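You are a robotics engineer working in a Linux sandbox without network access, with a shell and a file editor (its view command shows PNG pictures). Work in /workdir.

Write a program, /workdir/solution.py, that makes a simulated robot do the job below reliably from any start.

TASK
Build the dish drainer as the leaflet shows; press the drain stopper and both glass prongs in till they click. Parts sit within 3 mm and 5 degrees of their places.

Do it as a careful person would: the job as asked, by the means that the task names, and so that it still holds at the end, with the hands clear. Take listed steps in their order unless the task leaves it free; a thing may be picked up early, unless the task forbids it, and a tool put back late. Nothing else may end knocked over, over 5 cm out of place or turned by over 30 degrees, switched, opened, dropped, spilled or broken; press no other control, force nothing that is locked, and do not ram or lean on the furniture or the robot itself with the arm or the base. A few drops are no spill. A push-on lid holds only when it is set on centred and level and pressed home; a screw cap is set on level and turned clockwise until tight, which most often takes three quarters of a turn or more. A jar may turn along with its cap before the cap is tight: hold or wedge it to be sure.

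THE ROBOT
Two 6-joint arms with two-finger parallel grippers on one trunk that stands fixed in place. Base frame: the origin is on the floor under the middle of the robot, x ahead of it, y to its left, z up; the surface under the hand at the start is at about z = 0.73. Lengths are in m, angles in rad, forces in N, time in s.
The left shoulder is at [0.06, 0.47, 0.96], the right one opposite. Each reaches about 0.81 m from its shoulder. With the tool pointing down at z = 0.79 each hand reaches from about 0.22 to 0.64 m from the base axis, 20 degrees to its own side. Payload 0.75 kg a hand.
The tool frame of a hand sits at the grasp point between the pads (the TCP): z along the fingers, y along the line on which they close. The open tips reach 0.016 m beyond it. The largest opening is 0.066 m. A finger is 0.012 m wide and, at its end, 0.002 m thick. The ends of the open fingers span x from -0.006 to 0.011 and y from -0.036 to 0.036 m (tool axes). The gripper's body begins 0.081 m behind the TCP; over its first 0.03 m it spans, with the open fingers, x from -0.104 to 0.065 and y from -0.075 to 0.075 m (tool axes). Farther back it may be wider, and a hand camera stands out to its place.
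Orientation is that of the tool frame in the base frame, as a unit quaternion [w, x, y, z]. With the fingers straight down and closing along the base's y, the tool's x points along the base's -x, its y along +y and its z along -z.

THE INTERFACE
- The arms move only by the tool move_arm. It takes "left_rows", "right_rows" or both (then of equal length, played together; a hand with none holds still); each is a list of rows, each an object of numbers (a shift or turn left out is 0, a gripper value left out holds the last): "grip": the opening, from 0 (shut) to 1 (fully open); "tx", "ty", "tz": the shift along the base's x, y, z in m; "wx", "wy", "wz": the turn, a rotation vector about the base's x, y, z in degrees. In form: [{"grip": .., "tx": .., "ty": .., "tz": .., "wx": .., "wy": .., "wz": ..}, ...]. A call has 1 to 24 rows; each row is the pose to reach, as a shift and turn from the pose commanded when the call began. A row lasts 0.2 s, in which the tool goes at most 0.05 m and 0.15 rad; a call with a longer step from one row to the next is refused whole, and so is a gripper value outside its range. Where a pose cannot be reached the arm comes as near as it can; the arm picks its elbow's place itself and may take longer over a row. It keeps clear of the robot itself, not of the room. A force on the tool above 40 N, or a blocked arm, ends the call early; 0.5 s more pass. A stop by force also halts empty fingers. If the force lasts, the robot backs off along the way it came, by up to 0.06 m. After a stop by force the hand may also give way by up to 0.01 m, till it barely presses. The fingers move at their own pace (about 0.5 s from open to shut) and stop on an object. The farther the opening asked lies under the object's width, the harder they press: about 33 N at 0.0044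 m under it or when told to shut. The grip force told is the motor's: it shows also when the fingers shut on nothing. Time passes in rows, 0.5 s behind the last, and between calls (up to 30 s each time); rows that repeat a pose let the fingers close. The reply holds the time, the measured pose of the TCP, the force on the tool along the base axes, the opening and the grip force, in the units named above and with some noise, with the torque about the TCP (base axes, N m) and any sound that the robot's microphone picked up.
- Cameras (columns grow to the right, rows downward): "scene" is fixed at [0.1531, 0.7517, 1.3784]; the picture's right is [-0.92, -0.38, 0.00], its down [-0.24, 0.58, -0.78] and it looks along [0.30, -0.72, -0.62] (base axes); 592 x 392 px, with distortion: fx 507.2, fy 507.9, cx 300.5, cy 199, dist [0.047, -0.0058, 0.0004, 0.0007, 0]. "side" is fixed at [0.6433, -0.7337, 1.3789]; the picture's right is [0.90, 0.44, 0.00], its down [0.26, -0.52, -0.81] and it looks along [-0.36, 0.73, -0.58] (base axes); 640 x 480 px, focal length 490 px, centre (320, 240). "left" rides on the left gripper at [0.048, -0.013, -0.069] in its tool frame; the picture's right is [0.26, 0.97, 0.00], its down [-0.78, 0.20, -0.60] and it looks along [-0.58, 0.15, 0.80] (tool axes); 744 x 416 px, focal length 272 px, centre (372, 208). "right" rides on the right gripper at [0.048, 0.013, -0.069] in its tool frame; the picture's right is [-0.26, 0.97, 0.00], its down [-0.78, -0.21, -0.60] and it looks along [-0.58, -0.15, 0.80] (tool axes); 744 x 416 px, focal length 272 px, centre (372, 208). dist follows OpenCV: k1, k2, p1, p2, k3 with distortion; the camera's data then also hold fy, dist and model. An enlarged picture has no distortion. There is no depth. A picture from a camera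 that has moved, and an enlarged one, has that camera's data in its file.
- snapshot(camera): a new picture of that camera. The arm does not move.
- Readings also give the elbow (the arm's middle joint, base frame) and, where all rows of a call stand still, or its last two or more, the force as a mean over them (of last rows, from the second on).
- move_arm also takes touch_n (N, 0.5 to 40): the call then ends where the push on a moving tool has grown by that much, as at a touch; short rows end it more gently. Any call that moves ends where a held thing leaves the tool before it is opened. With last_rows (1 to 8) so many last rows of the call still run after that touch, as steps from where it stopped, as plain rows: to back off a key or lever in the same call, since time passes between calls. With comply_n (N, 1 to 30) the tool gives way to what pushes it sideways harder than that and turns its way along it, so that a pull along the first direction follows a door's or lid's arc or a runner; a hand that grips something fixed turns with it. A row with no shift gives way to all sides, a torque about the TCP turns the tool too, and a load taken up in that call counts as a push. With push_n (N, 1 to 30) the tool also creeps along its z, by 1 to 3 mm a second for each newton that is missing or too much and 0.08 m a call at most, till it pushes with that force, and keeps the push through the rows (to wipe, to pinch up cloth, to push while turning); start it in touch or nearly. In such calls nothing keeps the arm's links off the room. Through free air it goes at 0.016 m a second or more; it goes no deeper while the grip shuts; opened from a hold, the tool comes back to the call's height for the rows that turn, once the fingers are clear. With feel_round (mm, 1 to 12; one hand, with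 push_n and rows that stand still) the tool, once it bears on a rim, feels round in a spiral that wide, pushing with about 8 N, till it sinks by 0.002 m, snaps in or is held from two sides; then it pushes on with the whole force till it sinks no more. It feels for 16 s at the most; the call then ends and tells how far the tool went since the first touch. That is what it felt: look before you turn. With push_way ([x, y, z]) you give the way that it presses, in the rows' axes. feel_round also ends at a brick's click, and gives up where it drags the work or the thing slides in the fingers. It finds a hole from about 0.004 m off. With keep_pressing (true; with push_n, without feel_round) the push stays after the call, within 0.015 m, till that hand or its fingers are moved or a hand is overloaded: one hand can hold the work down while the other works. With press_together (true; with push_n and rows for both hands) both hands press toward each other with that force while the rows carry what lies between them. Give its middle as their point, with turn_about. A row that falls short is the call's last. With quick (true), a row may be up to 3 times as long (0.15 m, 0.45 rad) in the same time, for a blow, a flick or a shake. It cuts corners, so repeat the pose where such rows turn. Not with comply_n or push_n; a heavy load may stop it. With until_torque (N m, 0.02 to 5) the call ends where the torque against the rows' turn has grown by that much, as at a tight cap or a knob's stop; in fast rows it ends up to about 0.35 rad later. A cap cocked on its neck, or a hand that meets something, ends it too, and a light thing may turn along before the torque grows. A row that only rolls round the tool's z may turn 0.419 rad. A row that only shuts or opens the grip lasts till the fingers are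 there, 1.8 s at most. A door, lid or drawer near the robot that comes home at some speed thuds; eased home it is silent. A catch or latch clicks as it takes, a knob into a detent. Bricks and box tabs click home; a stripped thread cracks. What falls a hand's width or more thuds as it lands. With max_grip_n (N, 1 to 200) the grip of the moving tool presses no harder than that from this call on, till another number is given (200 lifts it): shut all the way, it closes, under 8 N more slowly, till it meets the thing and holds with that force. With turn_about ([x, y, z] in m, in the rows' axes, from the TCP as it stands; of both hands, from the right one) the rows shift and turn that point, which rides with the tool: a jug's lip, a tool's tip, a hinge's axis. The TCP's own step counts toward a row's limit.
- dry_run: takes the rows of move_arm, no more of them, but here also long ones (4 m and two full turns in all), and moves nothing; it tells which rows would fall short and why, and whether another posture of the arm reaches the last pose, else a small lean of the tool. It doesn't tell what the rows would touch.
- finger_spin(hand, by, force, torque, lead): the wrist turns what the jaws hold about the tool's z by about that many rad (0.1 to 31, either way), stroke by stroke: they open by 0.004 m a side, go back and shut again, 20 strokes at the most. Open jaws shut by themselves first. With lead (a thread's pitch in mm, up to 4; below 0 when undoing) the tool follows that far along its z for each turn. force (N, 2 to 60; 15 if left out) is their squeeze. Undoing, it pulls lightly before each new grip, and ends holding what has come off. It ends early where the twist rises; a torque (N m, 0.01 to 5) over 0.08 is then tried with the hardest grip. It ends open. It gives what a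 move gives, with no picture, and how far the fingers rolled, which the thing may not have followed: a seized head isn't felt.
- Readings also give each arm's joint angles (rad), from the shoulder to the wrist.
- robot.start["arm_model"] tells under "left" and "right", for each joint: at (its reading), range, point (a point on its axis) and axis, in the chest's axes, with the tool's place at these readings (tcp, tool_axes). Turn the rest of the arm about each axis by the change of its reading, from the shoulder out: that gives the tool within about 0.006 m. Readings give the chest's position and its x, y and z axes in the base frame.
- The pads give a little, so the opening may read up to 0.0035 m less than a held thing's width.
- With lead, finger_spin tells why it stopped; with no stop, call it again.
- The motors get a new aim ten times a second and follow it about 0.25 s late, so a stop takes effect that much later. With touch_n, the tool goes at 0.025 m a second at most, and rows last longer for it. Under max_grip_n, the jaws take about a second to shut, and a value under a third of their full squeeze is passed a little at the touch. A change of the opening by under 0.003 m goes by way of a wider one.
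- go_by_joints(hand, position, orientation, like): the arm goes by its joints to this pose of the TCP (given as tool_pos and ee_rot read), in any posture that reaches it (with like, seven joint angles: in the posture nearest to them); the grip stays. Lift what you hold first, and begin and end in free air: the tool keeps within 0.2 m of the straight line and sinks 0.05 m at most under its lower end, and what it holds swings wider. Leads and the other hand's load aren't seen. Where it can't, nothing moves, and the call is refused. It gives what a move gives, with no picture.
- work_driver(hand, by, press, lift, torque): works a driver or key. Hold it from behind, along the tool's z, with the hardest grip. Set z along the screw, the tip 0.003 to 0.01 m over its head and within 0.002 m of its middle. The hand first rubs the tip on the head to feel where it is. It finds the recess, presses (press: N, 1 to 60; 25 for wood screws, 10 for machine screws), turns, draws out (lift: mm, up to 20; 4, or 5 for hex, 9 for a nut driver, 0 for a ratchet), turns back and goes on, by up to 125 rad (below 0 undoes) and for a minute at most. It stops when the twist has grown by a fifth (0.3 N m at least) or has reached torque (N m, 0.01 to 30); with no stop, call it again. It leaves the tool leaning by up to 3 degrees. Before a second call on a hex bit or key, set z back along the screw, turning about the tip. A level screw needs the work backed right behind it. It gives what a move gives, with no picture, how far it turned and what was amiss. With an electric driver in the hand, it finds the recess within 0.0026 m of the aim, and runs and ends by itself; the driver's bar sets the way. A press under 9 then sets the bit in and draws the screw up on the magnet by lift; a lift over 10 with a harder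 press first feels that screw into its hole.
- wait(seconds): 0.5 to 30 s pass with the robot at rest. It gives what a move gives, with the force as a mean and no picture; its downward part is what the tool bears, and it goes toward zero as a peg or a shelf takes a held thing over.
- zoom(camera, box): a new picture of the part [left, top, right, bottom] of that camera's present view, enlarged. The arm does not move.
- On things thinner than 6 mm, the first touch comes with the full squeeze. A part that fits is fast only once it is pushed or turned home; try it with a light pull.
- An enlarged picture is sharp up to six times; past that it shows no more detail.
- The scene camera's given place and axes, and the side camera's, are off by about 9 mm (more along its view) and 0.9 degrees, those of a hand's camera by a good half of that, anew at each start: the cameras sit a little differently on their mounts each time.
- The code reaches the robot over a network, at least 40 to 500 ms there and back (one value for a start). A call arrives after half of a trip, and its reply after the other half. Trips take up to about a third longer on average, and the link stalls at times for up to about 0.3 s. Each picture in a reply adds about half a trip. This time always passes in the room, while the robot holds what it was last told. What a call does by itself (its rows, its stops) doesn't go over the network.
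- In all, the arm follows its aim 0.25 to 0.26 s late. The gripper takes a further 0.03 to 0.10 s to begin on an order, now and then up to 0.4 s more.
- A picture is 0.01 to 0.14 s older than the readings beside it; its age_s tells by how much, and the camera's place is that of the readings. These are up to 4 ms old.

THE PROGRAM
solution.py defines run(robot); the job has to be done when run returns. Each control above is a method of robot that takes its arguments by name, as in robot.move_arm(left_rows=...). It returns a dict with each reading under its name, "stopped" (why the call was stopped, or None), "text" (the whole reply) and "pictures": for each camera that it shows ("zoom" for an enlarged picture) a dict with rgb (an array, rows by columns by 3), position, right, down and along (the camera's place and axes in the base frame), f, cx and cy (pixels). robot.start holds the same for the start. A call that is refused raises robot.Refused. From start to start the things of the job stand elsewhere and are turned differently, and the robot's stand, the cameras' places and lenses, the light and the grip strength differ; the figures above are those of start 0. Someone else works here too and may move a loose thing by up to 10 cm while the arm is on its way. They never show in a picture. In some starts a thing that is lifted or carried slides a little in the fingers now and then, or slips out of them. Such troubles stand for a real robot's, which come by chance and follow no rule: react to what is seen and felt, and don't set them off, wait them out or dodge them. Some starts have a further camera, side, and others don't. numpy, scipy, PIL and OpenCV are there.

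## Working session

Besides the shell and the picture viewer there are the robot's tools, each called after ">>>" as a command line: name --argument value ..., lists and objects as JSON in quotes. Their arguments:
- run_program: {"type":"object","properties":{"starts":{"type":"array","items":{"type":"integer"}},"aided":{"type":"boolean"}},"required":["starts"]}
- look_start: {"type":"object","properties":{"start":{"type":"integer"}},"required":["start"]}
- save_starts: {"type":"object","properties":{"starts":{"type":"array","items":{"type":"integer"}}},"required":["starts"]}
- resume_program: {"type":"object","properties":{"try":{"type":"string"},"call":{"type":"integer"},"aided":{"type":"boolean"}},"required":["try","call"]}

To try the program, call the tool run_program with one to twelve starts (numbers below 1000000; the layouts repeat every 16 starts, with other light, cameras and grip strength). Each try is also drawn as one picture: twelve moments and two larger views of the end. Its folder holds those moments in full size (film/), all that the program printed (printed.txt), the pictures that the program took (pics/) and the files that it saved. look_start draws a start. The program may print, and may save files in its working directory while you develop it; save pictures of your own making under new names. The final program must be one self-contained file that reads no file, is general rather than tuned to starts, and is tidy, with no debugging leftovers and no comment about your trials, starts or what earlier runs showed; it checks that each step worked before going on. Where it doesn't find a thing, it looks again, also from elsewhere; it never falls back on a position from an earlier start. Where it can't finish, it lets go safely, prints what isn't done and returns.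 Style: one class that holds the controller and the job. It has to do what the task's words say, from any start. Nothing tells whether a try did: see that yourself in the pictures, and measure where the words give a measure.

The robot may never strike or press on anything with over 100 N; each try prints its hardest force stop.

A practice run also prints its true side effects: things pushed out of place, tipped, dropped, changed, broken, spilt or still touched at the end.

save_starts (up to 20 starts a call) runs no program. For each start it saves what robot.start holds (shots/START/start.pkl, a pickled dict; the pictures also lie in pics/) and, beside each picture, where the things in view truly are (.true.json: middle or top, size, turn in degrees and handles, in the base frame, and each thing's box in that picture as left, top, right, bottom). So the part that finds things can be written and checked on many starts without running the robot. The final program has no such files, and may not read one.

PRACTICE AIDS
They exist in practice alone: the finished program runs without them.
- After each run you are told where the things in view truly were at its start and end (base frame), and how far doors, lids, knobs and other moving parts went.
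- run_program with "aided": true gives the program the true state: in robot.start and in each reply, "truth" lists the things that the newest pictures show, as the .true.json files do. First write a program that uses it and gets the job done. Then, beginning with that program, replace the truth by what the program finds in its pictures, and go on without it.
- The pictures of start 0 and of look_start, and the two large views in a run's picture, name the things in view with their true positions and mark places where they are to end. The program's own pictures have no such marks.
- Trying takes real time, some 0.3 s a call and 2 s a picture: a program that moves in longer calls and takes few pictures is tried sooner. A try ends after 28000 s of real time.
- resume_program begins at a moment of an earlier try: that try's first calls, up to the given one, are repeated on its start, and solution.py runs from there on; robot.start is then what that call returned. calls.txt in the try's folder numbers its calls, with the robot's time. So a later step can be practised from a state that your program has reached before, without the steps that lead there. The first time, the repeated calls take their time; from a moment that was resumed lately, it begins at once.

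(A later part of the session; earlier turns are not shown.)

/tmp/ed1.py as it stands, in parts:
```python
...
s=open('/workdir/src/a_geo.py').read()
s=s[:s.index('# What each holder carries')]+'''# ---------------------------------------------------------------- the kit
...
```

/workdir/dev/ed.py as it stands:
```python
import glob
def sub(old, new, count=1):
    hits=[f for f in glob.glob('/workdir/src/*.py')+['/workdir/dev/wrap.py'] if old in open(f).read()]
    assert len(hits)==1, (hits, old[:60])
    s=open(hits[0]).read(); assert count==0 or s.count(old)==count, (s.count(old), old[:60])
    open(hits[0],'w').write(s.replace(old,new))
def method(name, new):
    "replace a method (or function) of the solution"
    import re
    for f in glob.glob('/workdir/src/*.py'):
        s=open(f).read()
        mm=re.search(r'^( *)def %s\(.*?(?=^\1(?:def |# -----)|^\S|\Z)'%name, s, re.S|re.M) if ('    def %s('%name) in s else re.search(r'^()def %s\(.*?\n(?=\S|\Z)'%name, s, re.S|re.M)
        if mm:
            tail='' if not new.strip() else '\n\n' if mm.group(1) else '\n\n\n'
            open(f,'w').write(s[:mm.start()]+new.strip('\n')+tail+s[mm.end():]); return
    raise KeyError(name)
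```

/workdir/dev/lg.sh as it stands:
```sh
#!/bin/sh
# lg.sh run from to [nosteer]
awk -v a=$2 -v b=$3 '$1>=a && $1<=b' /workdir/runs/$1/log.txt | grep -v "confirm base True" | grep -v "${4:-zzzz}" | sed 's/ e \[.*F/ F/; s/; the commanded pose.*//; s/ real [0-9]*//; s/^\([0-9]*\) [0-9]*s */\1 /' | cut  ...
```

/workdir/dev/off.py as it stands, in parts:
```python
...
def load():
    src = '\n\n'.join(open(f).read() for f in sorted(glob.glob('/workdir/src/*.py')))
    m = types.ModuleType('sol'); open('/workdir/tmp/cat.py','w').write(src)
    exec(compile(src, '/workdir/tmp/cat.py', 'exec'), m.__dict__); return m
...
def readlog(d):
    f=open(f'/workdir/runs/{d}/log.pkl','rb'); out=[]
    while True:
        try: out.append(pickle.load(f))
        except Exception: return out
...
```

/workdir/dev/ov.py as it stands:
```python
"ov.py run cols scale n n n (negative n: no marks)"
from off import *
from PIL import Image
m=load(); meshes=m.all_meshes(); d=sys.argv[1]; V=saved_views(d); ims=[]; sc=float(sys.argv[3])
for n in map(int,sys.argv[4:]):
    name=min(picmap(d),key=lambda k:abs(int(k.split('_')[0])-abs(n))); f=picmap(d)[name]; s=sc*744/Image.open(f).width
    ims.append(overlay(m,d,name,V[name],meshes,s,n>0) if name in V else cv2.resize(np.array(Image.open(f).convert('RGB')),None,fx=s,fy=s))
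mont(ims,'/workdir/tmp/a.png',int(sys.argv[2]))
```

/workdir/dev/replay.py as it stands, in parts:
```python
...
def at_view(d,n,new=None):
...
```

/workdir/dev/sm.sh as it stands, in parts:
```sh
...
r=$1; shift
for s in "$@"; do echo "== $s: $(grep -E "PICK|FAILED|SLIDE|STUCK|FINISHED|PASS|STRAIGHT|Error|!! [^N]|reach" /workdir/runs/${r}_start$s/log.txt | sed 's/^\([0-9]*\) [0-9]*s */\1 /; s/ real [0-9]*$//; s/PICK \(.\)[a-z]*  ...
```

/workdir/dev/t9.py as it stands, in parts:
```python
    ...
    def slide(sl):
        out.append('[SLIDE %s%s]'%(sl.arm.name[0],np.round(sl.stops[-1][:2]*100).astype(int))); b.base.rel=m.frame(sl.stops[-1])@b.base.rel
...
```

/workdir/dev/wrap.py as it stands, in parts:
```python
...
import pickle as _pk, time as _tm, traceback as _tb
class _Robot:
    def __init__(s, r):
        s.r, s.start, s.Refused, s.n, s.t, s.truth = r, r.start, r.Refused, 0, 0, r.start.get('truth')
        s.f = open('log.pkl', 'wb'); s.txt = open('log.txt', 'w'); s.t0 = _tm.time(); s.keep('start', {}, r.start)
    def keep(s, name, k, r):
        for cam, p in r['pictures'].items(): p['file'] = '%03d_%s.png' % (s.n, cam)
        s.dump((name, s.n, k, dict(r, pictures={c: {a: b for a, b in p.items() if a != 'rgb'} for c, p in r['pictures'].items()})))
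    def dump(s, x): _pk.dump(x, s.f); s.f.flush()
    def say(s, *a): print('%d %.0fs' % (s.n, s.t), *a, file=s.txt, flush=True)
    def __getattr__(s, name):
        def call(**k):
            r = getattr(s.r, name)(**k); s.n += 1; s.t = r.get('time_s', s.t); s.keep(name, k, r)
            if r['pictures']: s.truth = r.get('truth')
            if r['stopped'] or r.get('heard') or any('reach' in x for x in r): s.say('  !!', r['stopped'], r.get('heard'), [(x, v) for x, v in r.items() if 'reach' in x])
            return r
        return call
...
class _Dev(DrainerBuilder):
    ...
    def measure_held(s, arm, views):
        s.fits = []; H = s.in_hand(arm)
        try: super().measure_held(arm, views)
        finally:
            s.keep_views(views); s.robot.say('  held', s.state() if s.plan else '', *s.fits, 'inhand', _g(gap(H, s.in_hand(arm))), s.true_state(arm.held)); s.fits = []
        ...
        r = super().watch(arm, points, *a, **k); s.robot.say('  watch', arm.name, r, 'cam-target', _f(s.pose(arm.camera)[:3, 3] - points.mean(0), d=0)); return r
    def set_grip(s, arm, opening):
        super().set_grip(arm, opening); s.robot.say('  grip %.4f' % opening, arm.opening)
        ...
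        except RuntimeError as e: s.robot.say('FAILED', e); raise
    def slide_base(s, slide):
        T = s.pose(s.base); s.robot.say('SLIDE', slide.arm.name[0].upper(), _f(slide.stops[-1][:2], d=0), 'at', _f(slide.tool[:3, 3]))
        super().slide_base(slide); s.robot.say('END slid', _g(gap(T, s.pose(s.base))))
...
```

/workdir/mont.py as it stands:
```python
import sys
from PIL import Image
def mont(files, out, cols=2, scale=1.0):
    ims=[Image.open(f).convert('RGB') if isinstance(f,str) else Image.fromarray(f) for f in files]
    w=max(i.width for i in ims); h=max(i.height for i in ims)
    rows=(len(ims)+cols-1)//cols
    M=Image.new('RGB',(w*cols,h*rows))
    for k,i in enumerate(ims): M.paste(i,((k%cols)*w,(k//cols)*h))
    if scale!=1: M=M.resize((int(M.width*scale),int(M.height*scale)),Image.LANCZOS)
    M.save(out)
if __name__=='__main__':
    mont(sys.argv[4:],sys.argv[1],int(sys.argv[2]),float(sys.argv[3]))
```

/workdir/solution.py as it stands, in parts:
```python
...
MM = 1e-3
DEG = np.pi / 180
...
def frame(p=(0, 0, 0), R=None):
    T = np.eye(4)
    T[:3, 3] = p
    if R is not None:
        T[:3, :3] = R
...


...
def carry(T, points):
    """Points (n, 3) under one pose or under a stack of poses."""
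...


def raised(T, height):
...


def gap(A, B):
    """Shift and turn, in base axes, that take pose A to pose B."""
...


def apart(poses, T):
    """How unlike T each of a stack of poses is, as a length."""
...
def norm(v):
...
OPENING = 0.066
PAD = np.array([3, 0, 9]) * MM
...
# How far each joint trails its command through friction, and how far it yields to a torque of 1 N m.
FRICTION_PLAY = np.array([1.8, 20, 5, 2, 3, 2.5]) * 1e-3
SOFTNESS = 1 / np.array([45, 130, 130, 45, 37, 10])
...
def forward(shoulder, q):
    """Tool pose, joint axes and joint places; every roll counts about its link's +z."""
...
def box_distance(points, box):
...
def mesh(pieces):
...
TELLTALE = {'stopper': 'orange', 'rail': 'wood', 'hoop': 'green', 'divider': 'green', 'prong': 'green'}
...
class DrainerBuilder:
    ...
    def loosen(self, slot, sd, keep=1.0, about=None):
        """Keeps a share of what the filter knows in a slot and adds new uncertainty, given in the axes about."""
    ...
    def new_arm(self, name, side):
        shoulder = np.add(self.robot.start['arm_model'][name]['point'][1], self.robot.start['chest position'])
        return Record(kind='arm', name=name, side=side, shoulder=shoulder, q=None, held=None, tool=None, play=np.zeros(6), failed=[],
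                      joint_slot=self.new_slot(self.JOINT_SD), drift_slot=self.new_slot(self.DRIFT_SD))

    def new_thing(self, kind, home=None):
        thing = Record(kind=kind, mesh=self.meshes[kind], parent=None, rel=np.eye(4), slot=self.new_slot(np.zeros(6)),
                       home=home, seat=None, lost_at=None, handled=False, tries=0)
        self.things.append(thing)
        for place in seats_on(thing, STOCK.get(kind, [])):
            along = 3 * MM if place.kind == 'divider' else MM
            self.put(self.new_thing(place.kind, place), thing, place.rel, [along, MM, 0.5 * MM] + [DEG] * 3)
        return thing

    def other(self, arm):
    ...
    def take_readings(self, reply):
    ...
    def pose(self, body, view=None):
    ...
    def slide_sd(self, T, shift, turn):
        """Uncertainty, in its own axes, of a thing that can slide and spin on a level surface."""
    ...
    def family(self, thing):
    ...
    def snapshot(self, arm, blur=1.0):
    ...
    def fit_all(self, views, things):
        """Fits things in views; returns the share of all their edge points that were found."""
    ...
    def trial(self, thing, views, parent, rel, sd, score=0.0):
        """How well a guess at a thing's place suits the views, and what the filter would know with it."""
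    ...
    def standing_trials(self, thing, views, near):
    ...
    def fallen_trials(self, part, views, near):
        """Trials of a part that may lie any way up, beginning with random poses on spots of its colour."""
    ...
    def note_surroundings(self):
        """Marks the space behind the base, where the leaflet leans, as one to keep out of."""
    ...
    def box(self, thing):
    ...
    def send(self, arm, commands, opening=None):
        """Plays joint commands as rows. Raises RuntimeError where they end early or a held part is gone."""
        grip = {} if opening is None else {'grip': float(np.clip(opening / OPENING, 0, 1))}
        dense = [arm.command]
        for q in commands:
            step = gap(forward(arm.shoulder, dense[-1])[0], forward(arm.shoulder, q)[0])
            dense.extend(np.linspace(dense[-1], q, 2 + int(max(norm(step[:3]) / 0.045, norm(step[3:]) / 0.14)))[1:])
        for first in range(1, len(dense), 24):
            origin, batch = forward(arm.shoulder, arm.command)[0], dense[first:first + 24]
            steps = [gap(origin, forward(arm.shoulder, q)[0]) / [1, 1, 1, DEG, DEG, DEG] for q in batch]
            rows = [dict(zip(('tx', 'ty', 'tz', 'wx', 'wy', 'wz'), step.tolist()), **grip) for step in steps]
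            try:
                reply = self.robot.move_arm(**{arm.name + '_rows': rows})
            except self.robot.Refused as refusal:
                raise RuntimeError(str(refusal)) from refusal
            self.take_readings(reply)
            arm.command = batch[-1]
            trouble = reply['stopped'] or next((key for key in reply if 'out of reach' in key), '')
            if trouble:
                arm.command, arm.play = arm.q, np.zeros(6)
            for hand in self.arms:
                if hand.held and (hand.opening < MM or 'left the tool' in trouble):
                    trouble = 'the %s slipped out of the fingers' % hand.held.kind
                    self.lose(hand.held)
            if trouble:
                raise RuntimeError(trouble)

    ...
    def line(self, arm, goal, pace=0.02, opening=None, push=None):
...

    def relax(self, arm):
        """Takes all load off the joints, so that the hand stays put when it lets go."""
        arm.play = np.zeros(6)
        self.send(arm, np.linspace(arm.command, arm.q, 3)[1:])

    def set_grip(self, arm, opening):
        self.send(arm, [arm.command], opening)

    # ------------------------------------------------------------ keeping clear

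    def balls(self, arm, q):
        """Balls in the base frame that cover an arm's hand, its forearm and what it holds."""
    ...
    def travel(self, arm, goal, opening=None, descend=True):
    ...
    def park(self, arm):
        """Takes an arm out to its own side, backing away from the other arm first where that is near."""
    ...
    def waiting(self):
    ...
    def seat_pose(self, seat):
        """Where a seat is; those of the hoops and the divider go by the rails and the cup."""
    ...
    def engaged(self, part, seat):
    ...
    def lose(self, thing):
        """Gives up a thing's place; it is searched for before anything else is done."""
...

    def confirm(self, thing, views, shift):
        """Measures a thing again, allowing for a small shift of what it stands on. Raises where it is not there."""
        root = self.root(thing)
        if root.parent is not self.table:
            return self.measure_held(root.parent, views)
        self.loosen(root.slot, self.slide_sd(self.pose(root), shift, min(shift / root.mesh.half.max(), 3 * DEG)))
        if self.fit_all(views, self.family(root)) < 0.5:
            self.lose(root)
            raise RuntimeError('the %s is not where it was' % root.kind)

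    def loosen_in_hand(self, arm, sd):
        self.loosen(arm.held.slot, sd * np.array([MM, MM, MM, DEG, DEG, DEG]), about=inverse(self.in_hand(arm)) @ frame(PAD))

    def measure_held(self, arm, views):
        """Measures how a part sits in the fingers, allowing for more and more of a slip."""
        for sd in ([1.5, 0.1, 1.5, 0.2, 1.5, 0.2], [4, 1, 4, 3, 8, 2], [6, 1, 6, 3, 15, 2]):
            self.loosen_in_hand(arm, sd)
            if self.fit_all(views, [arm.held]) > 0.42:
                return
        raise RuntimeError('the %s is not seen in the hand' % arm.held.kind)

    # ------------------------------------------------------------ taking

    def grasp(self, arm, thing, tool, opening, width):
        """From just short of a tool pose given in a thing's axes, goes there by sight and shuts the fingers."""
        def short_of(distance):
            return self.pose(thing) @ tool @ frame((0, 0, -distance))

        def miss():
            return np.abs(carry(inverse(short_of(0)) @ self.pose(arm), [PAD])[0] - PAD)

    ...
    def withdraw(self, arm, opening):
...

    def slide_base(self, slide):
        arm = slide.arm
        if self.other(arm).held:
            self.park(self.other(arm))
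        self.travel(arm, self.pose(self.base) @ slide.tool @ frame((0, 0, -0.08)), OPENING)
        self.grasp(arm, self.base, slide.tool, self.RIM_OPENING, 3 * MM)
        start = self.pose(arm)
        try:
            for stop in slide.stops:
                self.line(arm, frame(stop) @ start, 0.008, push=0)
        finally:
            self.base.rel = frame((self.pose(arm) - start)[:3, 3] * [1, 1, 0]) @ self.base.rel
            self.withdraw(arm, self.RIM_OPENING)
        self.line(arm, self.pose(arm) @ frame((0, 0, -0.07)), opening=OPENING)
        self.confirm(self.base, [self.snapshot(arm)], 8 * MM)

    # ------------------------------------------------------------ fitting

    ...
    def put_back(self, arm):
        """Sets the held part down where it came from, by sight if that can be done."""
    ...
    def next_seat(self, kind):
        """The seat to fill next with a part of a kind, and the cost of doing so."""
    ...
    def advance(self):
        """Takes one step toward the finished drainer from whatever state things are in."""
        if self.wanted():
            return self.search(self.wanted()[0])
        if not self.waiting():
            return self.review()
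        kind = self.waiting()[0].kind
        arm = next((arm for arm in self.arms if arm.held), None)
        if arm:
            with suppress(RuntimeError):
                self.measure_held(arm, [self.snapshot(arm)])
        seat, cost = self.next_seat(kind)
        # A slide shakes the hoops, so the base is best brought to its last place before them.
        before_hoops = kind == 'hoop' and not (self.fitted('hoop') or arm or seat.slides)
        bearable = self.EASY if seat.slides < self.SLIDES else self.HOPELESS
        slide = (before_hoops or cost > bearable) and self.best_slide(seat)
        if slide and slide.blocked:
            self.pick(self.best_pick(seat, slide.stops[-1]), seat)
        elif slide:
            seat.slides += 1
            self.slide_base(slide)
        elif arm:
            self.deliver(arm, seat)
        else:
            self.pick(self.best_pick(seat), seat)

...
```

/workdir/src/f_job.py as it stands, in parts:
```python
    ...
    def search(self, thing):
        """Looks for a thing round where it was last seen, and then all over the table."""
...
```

```bash
cd /workdir/dev; cat > t38.py <<'E'
import glob,re,sys
import numpy as np
for f in sorted(glob.glob('/workdir/runs/0[12]*/log.txt')):
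    if f.split('/')[-2][:3]<sys.argv[1]: continue
    cur=''; out=[]; first=False
    for l in open(f):
        w=l.split()
        if len(w)>3 and w[2] in('PICK','PASS'): cur=w[3][:3]; first=True
        if 'slipped' in l and 'FAILED' in l: out.append('%s:%s OUT%s'%(w[0],cur,'*' if first else ''))
        m=re.search(r'inhand \[(.*?)\]\[(.*?)\]',l)
        if m:
            t,r=np.array(m[1].split(),float),np.array(m[2].split(),float)
            if np.abs(t[2])>3 or np.abs(r).max()>4 or abs(t[0])>6: out.append('%s:%s%s(%.0f,%.0f|%.0f)'%(w[0],cur,'*' if first else '',t[0],t[2],r[1]))
            first=False
    if out: print(f.split('/')[-2],*out)
E
python3 t38.py 018
```

```text
019_start11 100:rai*(16,19|9) 104:rai(26,20|27) 203:rai OUT*
019_start14 117:rai*(0,-3|-0)
019_start15 75:rai*(0,0|1) 117:rai*(-1,3|-0) 321:hoo(1,6|0) 409:cup(-2,4|-0)
019_start6 97:rai*(1,4|4)
020_start11 322:hoo(2,7|0)
020_start17 225:hoo*(-1,4|-1)
020_start18 695:hoo OUT*
020_start20 299:hoo(1,6|1)
020_start21 285:hoo(0,4|0) 455:cup(-0,8|0)
020_start23 278:hoo OUT* 383:hoo(2,6|-0)
021_start20 126:rai(-1,4|0) 222:hoo OUT* 326:hoo OUT* 481:div*(1,4|1)
023_start20 184:hoo(1,6|1) 352:hoo OUT*
023_start22 23:sto*(6,-1|8) 79:rai*(-0,-4|0) 121:rai*(2,-2|0)
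023_start26 310:hoo(1,7|-0) 407:cup(-3,6|0)
023_start27 194:hoo*(-0,5|-0) 418:cup*(8,18|0) 437:cup OUT
023_start29 241:hoo(2,5|0)
023_start30 337:hoo OUT*
023_start31 61:rai*(2,0|1) 138:rai*(-1,-1|1)
```

```bash
cd /workdir/dev; for s in 28 30 31; do echo "== $s"; grep -B5 -A3 FAILED ../runs/023_start$s/log.txt | grep -v "steer" | sed 's/; the commanded pose.*//; s/ real [0-9]*//; s/^\([0-9]*\) [0-9]*s */\1 /' | cut -c1-230; done
```

```text
== 28
61 confirm base True [0.1 -0.2 0.1][0.0 0.0 -0.0] bao:0.77/311 bah:0.79/210 sto:0.76/192 sth:0.65/218
61 END stopper True sto:0.75/172 sth:0.65/218 [0.4 0.1] err [-0.1 0.4 -0.4] tilt 0.7/0
61 PICK rail L25/0
63 confirm rail False [0.0 0.0 -730.2][0.0 0.0 0.0] raf:0.03/252
65 grip 0.0660 0.066
66 FAILED the rail is not where it was
67 watch left True cam-target [-101 80 307]
69 watch left True cam-target [-83 -101 294]
71 watch right True cam-target [123 -290 128]
--
135 confirm base True [0.4 0.5 0.0][-0.0 -0.0 0.0] bao:0.68/179 bah:0.83/102 rao:0.87/47 rah:0.83/180
135 held [-0.0 -0.7 26.7][-0.5 -0.0 0.0] rah:0.86/284 rao:0.07/387 rah:0.86/286 rao:0.07/387 rah:0.86/286 rao:0.07/387 inhand [0.3 -0.0 0.2][-0.0 0.3 0.1] err [-0.8 -0.4 -1.3] tilt 0.5/1
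135 FAILED the rail is not seen in the hand
136 held  rah:0.86/286 inhand [-0.0 0.0 0.0][-0.0 0.0 0.0] err [-0.8 -0.4 -1.3] tilt 0.5/1
136 PLACE rail right [-46 55 8]
138 watch left True cam-target [-257 22 197]
== 30
125 END rail True rao:0.87/358 rah:0.85/240 [0.3 -0.4] err [-0.2 1.0 -0.3] tilt 0.4/0
125 SLIDE R [-89 44] at [-47.0 -103.0 26.0]
127 confirm base True [-1.4 0.3 -0.2][0.0 0.0 -0.6] bah:0.79/184 rah:0.86/93 rah:0.85/191 sth:0.81/129
129 confirm base False [1.6 -1.6 -726.6][-0.0 0.0 0.7] bah:0.81/104 rah:0.83/40 rah:0.09/120 sth:0.56/31
131 grip 0.0160 0.0157
132 FAILED the base is not where it was
133 watch right True cam-target [-71 -101 306]
135 watch right True cam-target [83 -100 293]
137 watch left True cam-target [-214 150 207]
--
329 confirm hoop True [-0.5 -0.2 -0.0][-0.0 0.0 0.0] hof:0.77/155 hof:0.84/127 hof:0.77/171
331 confirm hoop True [0.0 0.4 0.0][-0.0 0.0 -0.0] hof:0.75/176 hof:0.82/137 hof:0.79/170
336 grip 0.0000 0.011
337 FAILED the hoop slipped out of the fingers
338 watch left True cam-target [-123 21 313]
340 watch left True cam-target [30 128 304]
342 watch right True cam-target [-164 -199 190]
== 31
94 confirm base True [0.6 0.1 -0.0][-0.0 0.0 -0.0] baf:0.65/76 raf:0.88/172 stf:0.81/147
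99 grip 0.0000 0.0029
102 !! None None [('left hand out of reach, approached as far as the arm can', "row 2 (row 2: the arm would meet the robot's body; short by 0.004 m and 0.017 rad)")]
102 FAILED left hand out of reach, approached as far as the arm can
103 !! stopped in row 8 (left hand): the held thing left the tool
103 PICK rail R29/60
106 confirm rail True [0.8 -1.3 0.0][0.0 -0.0 0.0] rah:0.66/172
108 confirm rail True [-0.2 0.2 -0.0][-0.0 -0.0 -0.1] rah:0.59/185
110 !! stopped in row 6 (right hand): the force on the tool passed its limit at 44 N (the readings are from after the stop)
112 grip 0.0389 0.0389
113 FAILED stopped in row 6 (right hand): the force on the tool passed its limit at 44 N (the readings are from after the stop)
113 PICK rail R32/60
116 confirm rail True [0.7 0.0 0.0][-0.0 -0.0 0.2] rah:0.58/290
118 confirm rail True [-0.1 -0.4 -0.0][-0.0 -0.0 -0.0] rah:0.50/289
121 !! None None [('right hand out of reach, approached as far as the arm can', "row 2 (row 2: the arm would meet the robot's body; short by 0.005 m and 0.0 rad)")]
123 grip 0.0380 0.0367
124 FAILED right hand out of reach, approached as far as the arm can
125 PICK rail R32/60
129 confirm rail True [-0.4 1.6 -0.0][0.0 -0.0 0.1] rah:0.72/294
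131 confirm rail True [0.3 -0.1 -0.1][0.0 0.0 0.0] rah:0.73/293
--
136 grip 0.0000 0.027
138 held  rah:0.78/292 inhand [-1.3 1.7 -0.9][-6.8 0.7 3.4] err [-20.7 13.3 0.2] tilt 22.1/22
138 PLACE rail right [-46 55 8]
140 watch left True cam-target [21 236 166]
142 confirm base False [0.0 0.0 -730.0][0.0 0.0 0.0] baf:0.24/217 bah:0.19/89 raf:0.14/267 rah:0.21/238 stf:0.24/62
142 FAILED the base is not where it was
143 watch left True cam-target [-47 151 382]
145 watch left True cam-target [-178 116 271]
147 watch left True cam-target [-206 -43 259]
```

```bash
cd /workdir/dev; grep "SLIDE\|PICK" ../runs/023_start31/log.txt | head -8; W=230 ./lg.sh 023_start31 95 103; W=130 ./lg.sh 023_start31 108 136 "confirm\|FAILED\|!!"; python3 - <<'E'
from off import *
L=[x for x in readlog('023_start31') if x[0]!='view']
for x in L[98:122]:
    if x[0]=='move_arm':
        h=list(x[2])[0][:-5]; rows=x[2][h+'_rows']
        print(x[1],h,len(rows),[round(rows[-1][k],3) for k in('tx','ty','tz')],x[3][h+'_tool_pos'],x[3][h+'_force'],x[3][h+'_grip_width'])
E
python3 ov.py 023_start31 2 1 94 108 118 131
```

```text
12 16s PICK stopper R0/0 real 35
50 79s PICK rail L21/0 real 120
89 142s SLIDE L [-101 -7] at [3.0 -103.0 26.0]
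103 171s PICK rail R29/60 real 235
113 194s PICK rail R32/60 real 258
125 220s PICK rail R32/60 real 288
178 310s PICK hoop L0/0 real 415
222 381s PICK hoop L5/0 real 508
95 steer [-0.2 -0.4 0.0][-0.2 -0.3 -0.2] push None F [2 -3 6]
97 steer [0.3 -0.2 0.2][-0.1 -0.0 -0.0] push None F [-3 5 6]
99 grip 0.0000 0.0029
102 !! None None [('left hand out of reach, approached as far as the arm can', "row 2 (row 2: the arm would meet the robot's body; short by 0.004 m and 0.017 rad)")]
102 FAILED left hand out of reach, approached as far as the arm can
103 !! stopped in row 8 (left hand): the held thing left the tool
103 PICK rail R29/60
109 steer [4.8 3.6 9.2][0.5 -0.8 -0.6] push None F [10 10 21]
112 grip 0.0389 0.0389
113 PICK rail R32/60
119 steer [4.7 2.6 10.2][0.7 -0.7 -0.5] push None F [10 12 21]
123 grip 0.0380 0.0367
125 PICK rail R32/60
132 steer [-0.4 -0.1 -0.0][-0.1 -0.3 0.1] push None F [2 0 5]
134 steer [-0.8 -0.4 0.6][-0.1 -0.0 -0.1] push None F [-4 -5 6]
136 grip 0.0000 0.027
98 left 2 [0.002, -0.001, 0.009] [0.3486, 0.0806, 0.7529] [-5.8, 8.9, -0.6] 0.0166
99 left 1 [0.0, 0.0, 0.0] [0.3483, 0.0804, 0.7531] [-1.8, 0.7, 0.1] 0.0029
100 left 9 [-0.051, -0.005, 0.008] [0.3034, 0.0797, 0.7531] [12.6, -14.1, -7.9] 0.0029
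101 left 10 [-0.051, -0.003, -0.0] [0.2516, 0.0762, 0.7534] [10.0, -14.2, -8.7] 0.0029
102 left 2 [0.005, 0.005, -0.008] [0.2505, 0.0763, 0.7533] [0.1, 3.5, -5.8] 0.0029
103 left 19 [0.114, 0.345, 0.28] [0.269, 0.0879, 0.9094] [1.5, -3.2, 5.4] 0.0
104 left 15 [0.095, 0.334, 0.124] [0.3653, 0.4185, 1.0269] [12.4, -2.8, 1.2] 0.0
105 right 17 [-0.104, 0.356, -0.227] [0.2471, -0.0694, 0.8148] [1.8, 2.6, 4.4] 0.0659
107 right 5 [-0.015, -0.008, -0.016] [0.232, -0.0812, 0.7856] [9.4, 14.3, -3.2] 0.0378
109 right 3 [-0.008, -0.01, -0.027] [0.2322, -0.0813, 0.7846] [9.7, 9.8, 20.6] 0.0371
110 right 6 [-0.008, -0.008, -0.018] [0.2305, -0.0817, 0.7844] [-5.5, -8.0, 1.8] 0.0389
111 right 2 [0.0, 0.0, 0.0] [0.2306, -0.0817, 0.7849] [-6.0, -9.8, 1.6] 0.0356
112 right 1 [0.0, 0.0, 0.0] [0.2306, -0.0817, 0.7853] [3.1, 6.1, 0.5] 0.0389
113 right 7 [0.018, 0.017, 0.051] [0.2485, -0.0662, 0.8283] [-3.8, -4.7, -4.9] 0.0389
114 right 24 [-0.004, -0.001, -0.015] [0.2477, -0.0645, 0.824] [-9.3, -18.5, 2.1] 0.0659
115 right 22 [-0.001, 0.001, -0.001] [0.2469, -0.0631, 0.823] [0.6, 1.3, 2.9] 0.0659
117 right 5 [-0.015, -0.018, -0.026] [0.2325, -0.0851, 0.7875] [10.1, 17.4, -3.0] 0.0378
119 right 3 [-0.007, -0.01, -0.027] [0.2328, -0.0855, 0.7869] [10.2, 12.5, 20.7] 0.0371
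120 right 6 [-0.009, -0.008, -0.018] [0.2287, -0.0945, 0.7756] [4.6, -4.0, 26.0] 0.0367
121 right 5 [-0.008, -0.003, -0.017] [0.2281, -0.0949, 0.7742] [4.7, -4.3, 25.3] 0.0367
```

View /workdir/tmp/a.png

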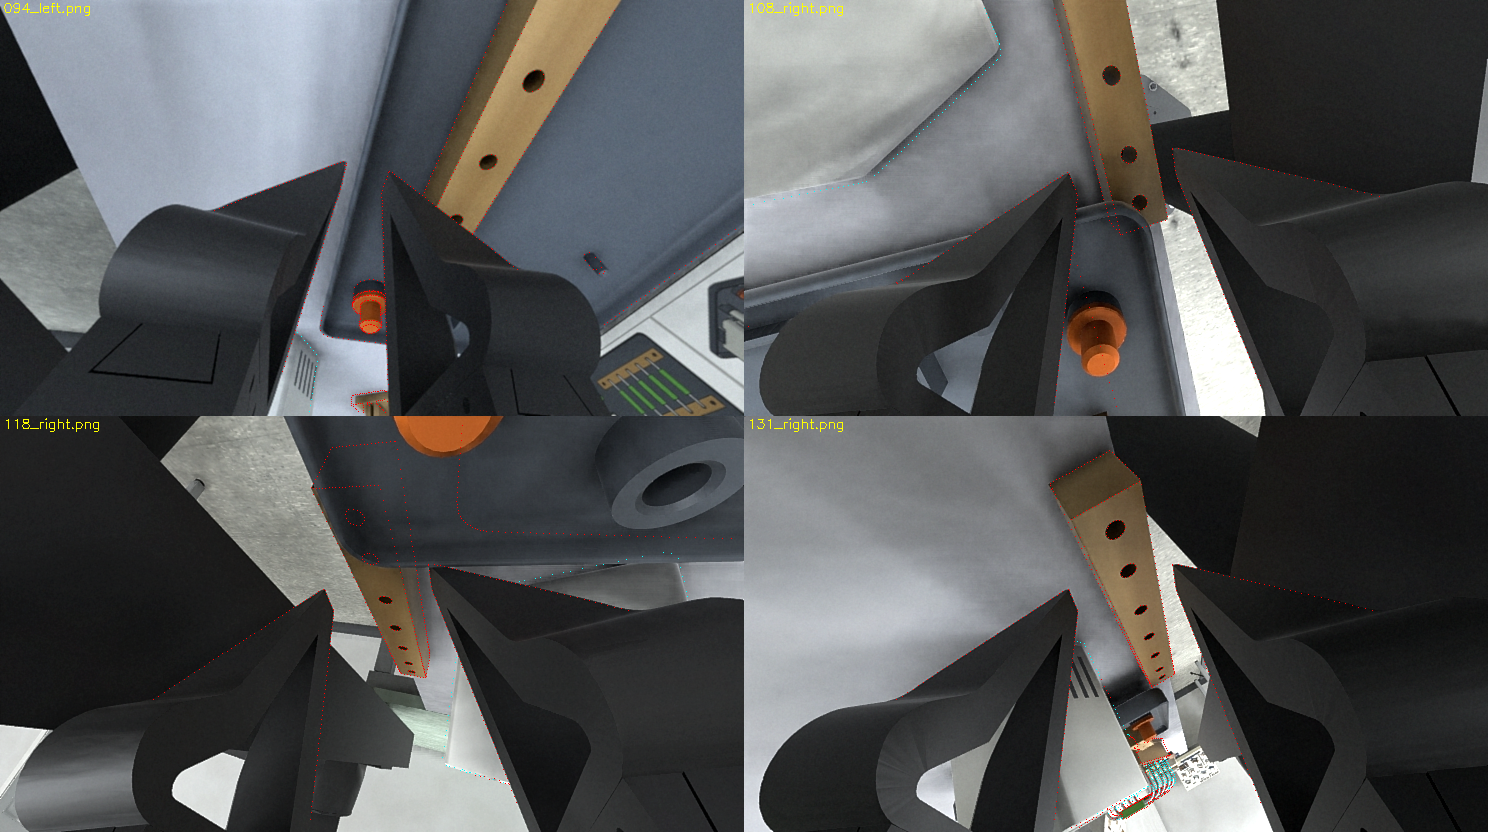

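```bash
cd /workdir/dev; grep -h "!!" ../runs/0[12]*/log.txt | cut -d' ' -f5- | sed 's/(the readings are.*//; s/None None //; s/approached as far as the arm can//' | cut -c1-260 | sed 's/[0-9]\+ N/X N/; s/in row [0-9]*/in row/' | sort | uniq -c | sort -rn | head -30; python3 - <<'E'
from off import *
L=[x for x in readlog('023_start31') if x[0]!='view']
print([l for l in L[102][3]['text'].split('\n') if not l.startswith(('left_','right_','chest'))])
E
```

```text
    109 !! None snap []
     16 !! [('right hand out of reach, ', 'row 1 (row 1: the arm would meet the other arm; short by 0.01 m and 0.017 rad)')]
      7 !! stopped in row (left hand): the held thing left the tool; the commanded pose is now the measured one None []
      6 !! stopped in row (right hand): the force on the tool passed its limit at X N 
      6 !! [('right hand out of reach, ', 'row 1 (row 1: the arm would meet the other arm; short by 0.009 m and 0.017 rad)')]
      4 !! [('right hand out of reach, ', "row 2 (row 2: the arm would meet the robot's body; short by 0.005 m and 0.0 rad)")]
      4 !! [('left hand out of reach, ', "row 3 (row 3: the arm would meet the robot's body; short by 0.005 m and 0.0 rad)")]
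      4 !! None thud []
      2 !! stopped in row (left hand): the held thing left the tool; the commanded pose is now the measured one thud []
      2 !! stopped in row (left hand): the force on the tool passed its limit at X N 
      2 !! [('left hand out of reach, ', "row 3 (row 3: the arm would meet the robot's body; short by 0.006 m and 0.0 rad)")]
      2 !! [('left hand out of reach, ', "row 3 (row 3: the arm would meet the robot's body; short by 0.004 m and 0.0 rad)")]
      1 !! stopped in row (right hand): the held thing left the tool; the commanded pose is now the measured one None []
      1 !! stopped in row (left hand): the arm was blocked (hand on something outside); the commanded pose is now the measured one None []
      1 !! [('right hand out of reach, ', 'row 3 (row 3: the arm would meet the other arm; short by 0.038 m and 0.052 rad)')]
      1 !! [('right hand out of reach, ', 'row 24 (row 24: the arm is stretched; short by 0.004 m and 0.052 rad)')]
      1 !! [('right hand out of reach, ', "row 6 (row 6: the arm would meet the robot's body; short by 0.005 m and 0.0 rad)")]
      1 !! [('right hand out of reach, ', "row 4 (row 4: the arm would meet the robot's body; short by 0.016 m and 0.0 rad)")]
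      1 !! [('right hand out of reach, ', "row 4 (row 4: the arm would meet the robot's body; short by 0.011 m and 0.0 rad)")]
      1 !! [('right hand out of reach, ', "row 3 (row 3: the arm would meet the robot's body; short by 0.005 m and 0.0 rad)")]
      1 !! [('right hand out of reach, ', "row 2 (row 2: the arm would meet the robot's body; short by 0.007 m and 0.0 rad)")]
      1 !! [('left hand out of reach, ', "row 2 (row 2: the arm would meet the robot's body; short by 0.004 m and 0.017 rad)")]
['time_s: 168.4', "left hand out of reach, approached as far as the arm can: row 2 (row 2: the arm would meet the robot's body; short by 0.004 m and 0.017 rad)", "left joints allow a turn about the tool's z of: [0.0, -3.491]"]
```

```bash
cd /workdir/dev; python3 - <<'E'
from ed import *
method('find','''
    def seated_trials(self, part, views, near):
        """Trials of a part in its holder and in the free seats near a point."""
        seats = [part.home] if part.stocked else []
        if near is not None and self.base.parent:
            seats += [seat for seat in self.waiting()
                      if seat.kind == part.kind and norm(self.seat_pose(seat)[:2, 3] - near[:2]) < 0.05]
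        return [self.trial(part, views, seat.parent, seat.rel, k * np.r_[2 * MM, MM, MM, [2 * DEG] * 3], -0.02 * k)
                for seat in seats for k in (1, 3)]

    def find(self, thing, views, near=None):
        """Searches views for a thing, near a point or all over the table. One that was handled may have fallen over."""
        rounds = [self.seated_trials(thing, views, near)]
        if not thing.stocked:
            rounds.append(self.standing_trials(thing, views, near))
        if thing.handled and thing.kind in TELLTALE:
            rounds.append(self.fallen_trials(thing, views, near))
        best = None
        for trials in rounds:
            better = [trial for trial in trials if trial.support > (best.support + 0.04 if best else 0.45)]
            best = max(better, key=lambda trial: trial.merit, default=best)
        if best:
            thing.parent, thing.rel, self.x, self.P = best.parent, best.rel, best.x, best.P
            thing.lost_at = None
        if self.base.parent and self.first_place is None:
            self.note_surroundings()
        return bool(best)
''')
sub('''                       home=home, seat=None,''','''                       stocked=bool(home), home=home, seat=None,''')
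method('confirm','''
    def confirm(self, thing, views, shift):
        """Measures a thing again, allowing for a small shift of what it stands on. Raises where it is not there."""
        root = self.root(thing)
        if root.parent is not self.table:
            return self.measure_held(root.parent, views)
        self.loosen(root.slot, self.slide_sd(self.pose(root), shift, min(shift / root.mesh.half.max(), 3 * DEG)))
        # What is fitted first may catch on wrong edges and mislead the rest, so a poor fit is tried the other way round.
        before, outcomes = (self.x, self.P), []
        for order in (1, -1):
            self.x, self.P = map(np.copy, before)
            outcomes.append((self.fit_all(views[::order], self.family(root)[::order]), self.x, self.P))
            if outcomes[0][0] > 0.66:
                break
        support, self.x, self.P = max(outcomes, key=lambda outcome: outcome[0])
        if support < 0.5:
            self.lose(root)
            raise RuntimeError('the %s is not where it was' % root.kind)
''')
method('send','''
    def play(self, arm, commands, opening):
        """Plays up to 24 joint commands as rows. Returns what went amiss, and raises where a held part is gone."""
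        grip = {} if opening is None else {'grip': float(np.clip(opening / OPENING, 0, 1))}
        origin = forward(arm.shoulder, arm.command)[0]
        steps = [gap(origin, forward(arm.shoulder, q)[0]) / [1, 1, 1, DEG, DEG, DEG] for q in commands]
        rows = [dict(zip(('tx', 'ty', 'tz', 'wx', 'wy', 'wz'), step.tolist()), **grip) for step in steps]
        try:
            reply = self.robot.move_arm(**{arm.name + '_rows': rows})
        except self.robot.Refused as refusal:
            return str(refusal)
        self.take_readings(reply)
        arm.command = commands[-1]
        trouble = reply['stopped'] or next((key for key in reply if 'out of reach' in key), '')
        if trouble:
            arm.command, arm.lead = arm.q, np.zeros(6)
        for hand in self.arms:
            if hand.held and (hand.opening < MM or 'left the tool' in trouble and hand is arm):
                kind = hand.held.kind
                self.lose(hand.held)
                raise RuntimeError('the %s slipped out of the fingers' % kind)
        return trouble

    def send(self, arm, commands, opening):
        """Plays any number of joint commands, with more rows where they lie far apart. Raises where they fall short."""
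        dense = [arm.command]
        for q in commands:
            step = gap(forward(arm.shoulder, dense[-1])[0], forward(arm.shoulder, q)[0])
            dense.extend(np.linspace(dense[-1], q, 2 + int(max(norm(step[:3]) / 0.045, norm(step[3:]) / 0.14)))[1:])
        for first in range(1, len(dense), 24):
            trouble = self.play(arm, dense[first:first + 24], opening)
            if trouble:
                raise RuntimeError(trouble)
''')
method('relax','''
    def relax(self, arm):
        """Takes all load off the joints, so that the hand stays put when it lets go."""
        arm.lead = np.zeros(6)
        self.play(arm, np.linspace(arm.command, arm.q, 3)[1:], None)
''')
method('set_grip','''
    def set_grip(self, arm, opening):
        """Works the fingers, once more if a stop may have halted them."""
        if self.play(arm, [arm.command], opening):
            self.play(arm, [arm.command], opening)
''')
import glob
for f in glob.glob('/workdir/src/*.py'):
    s=open(f).read(); open(f,'w').write(s.replace('arm.play','arm.lead').replace('play=np.zeros','lead=np.zeros').replace('FRICTION_PLAY','FRICTION_LAG'))
method('slide_base','''
    def slide_base(self, slide):
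        """Pinches the base's rim and draws the base over the table."""
        arm = slide.arm
        if self.other(arm).held:
            self.park(self.other(arm))
        self.travel(arm, self.pose(self.base) @ slide.tool @ frame((0, 0, -0.08)), OPENING)
        self.grasp(arm, self.base, slide.tool, self.RIM_OPENING, 3 * MM)
        start = self.pose(arm)
        with suppress(RuntimeError):
            for stop in slide.stops:
                self.line(arm, frame(stop) @ start, 0.008, push=0)
        self.base.rel = frame((self.pose(arm) - start)[:3, 3] * [1, 1, 0]) @ self.base.rel
        self.withdraw(arm, self.RIM_OPENING)
        self.line(arm, self.pose(arm) @ frame((0, 0, -0.07)), opening=OPENING)
        self.confirm(self.base, [self.snapshot(arm)], 8 * MM)
''')
sub('''        seat, cost = self.next_seat(kind)
        # A slide''','''        seat, cost = self.next_seat(kind)
        if arm and self.barely_held(arm) and not self.engaged(arm.held, seat):
            return self.put_back(arm)
        # A slide''')
sub('''    # ------------------------------------------------------------ taking
''','''    def barely_held(self, arm):
        """Whether the held part has slid down to the very tips of the fingers."""
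        return box_distance(carry(self.pose(arm), [PAD])[0], self.box(arm.held)) > 4.5 * MM

    # ------------------------------------------------------------ taking
''')
sub('''    def slide_base(s, slide):''','''    drops = None
    def lift(s, arm):
        if s.drops is None: s.drops = list(DROPS[int(round(1e4 * norm(np.array(s.robot.start['left_tool_pos'])))) % len(DROPS)])
        if arm.held.kind not in s.drops: return super().lift(arm)
        s.drops.remove(arm.held.kind); s.robot.say('TESTDROP', arm.held.kind)
        s.line(arm, raised(s.pose(arm), dict(hoop=0.06, divider=0.06).get(arm.held.kind, 0.04)), 0.007)
        if arm.held.kind in ('hoop', 'divider'): s.line(arm, frame((0.004, 0.004, 0)) @ s.pose(arm))
        s.lose(arm.held); s.line(arm, raised(s.pose(arm), 0.04), 0.007, opening=arm.opening + 6 * MM); raise RuntimeError('test drop')
    def slide_base(s, slide):''')
sub('''class _Robot:''','''DROPS = [()]
class _Robot:''')
E
cd ..; cat mk.sh; sed -i "s/^DROPS = .*/DROPS = [('stopper', 'cup', 'prong', 'divider')]/" dev/wrap.py; ./mk.sh; cp solution.py tmp/sol_024.py; python3 -c "import ast;ast.parse(open('solution.py').read())"; cd dev; cat > t39.py <<'E'
from replay import *
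m,b,views=at_view('023_start27',443,new=load())
for t in b.things: t.stocked=t.kind in('hoop','divider','prong')
cup=[t for t in b.things if t.kind=='cup'][0]
near=np.array([0.511,-0.038,0.78])
print([(round(t.support,2)) for t in b.seated_trials(cup,views[-3:],near)])
print(b.find(cup,views[-3:],near), b.pose(cup)[:3,3], cup.parent.kind)
E
python3 t39.py
```

```text
#!/bin/sh
# mk.sh [final]
cd /workdir
python3 - "$1" <<'PY'
import glob,sys
parts=[open(f).read().strip('\n') for f in sorted(glob.glob('src/*.py'))]
out=parts[0]
for p in parts[1:]: out+=('\n\n' if p.startswith(' ') else '\n\n\n')+p
out+='\n'
if sys.argv[1]!='final': out+=open('dev/wrap.py').read()
open('solution.py','w').write(out); compile(out,'solution.py','exec')
PY
Setback: the rail is not where it was
Setback: the cup slipped out of the fingers
[np.float64(0.73), np.float64(0.71)]
True [ 0.50714021 -0.03536871  0.73746843] base
```

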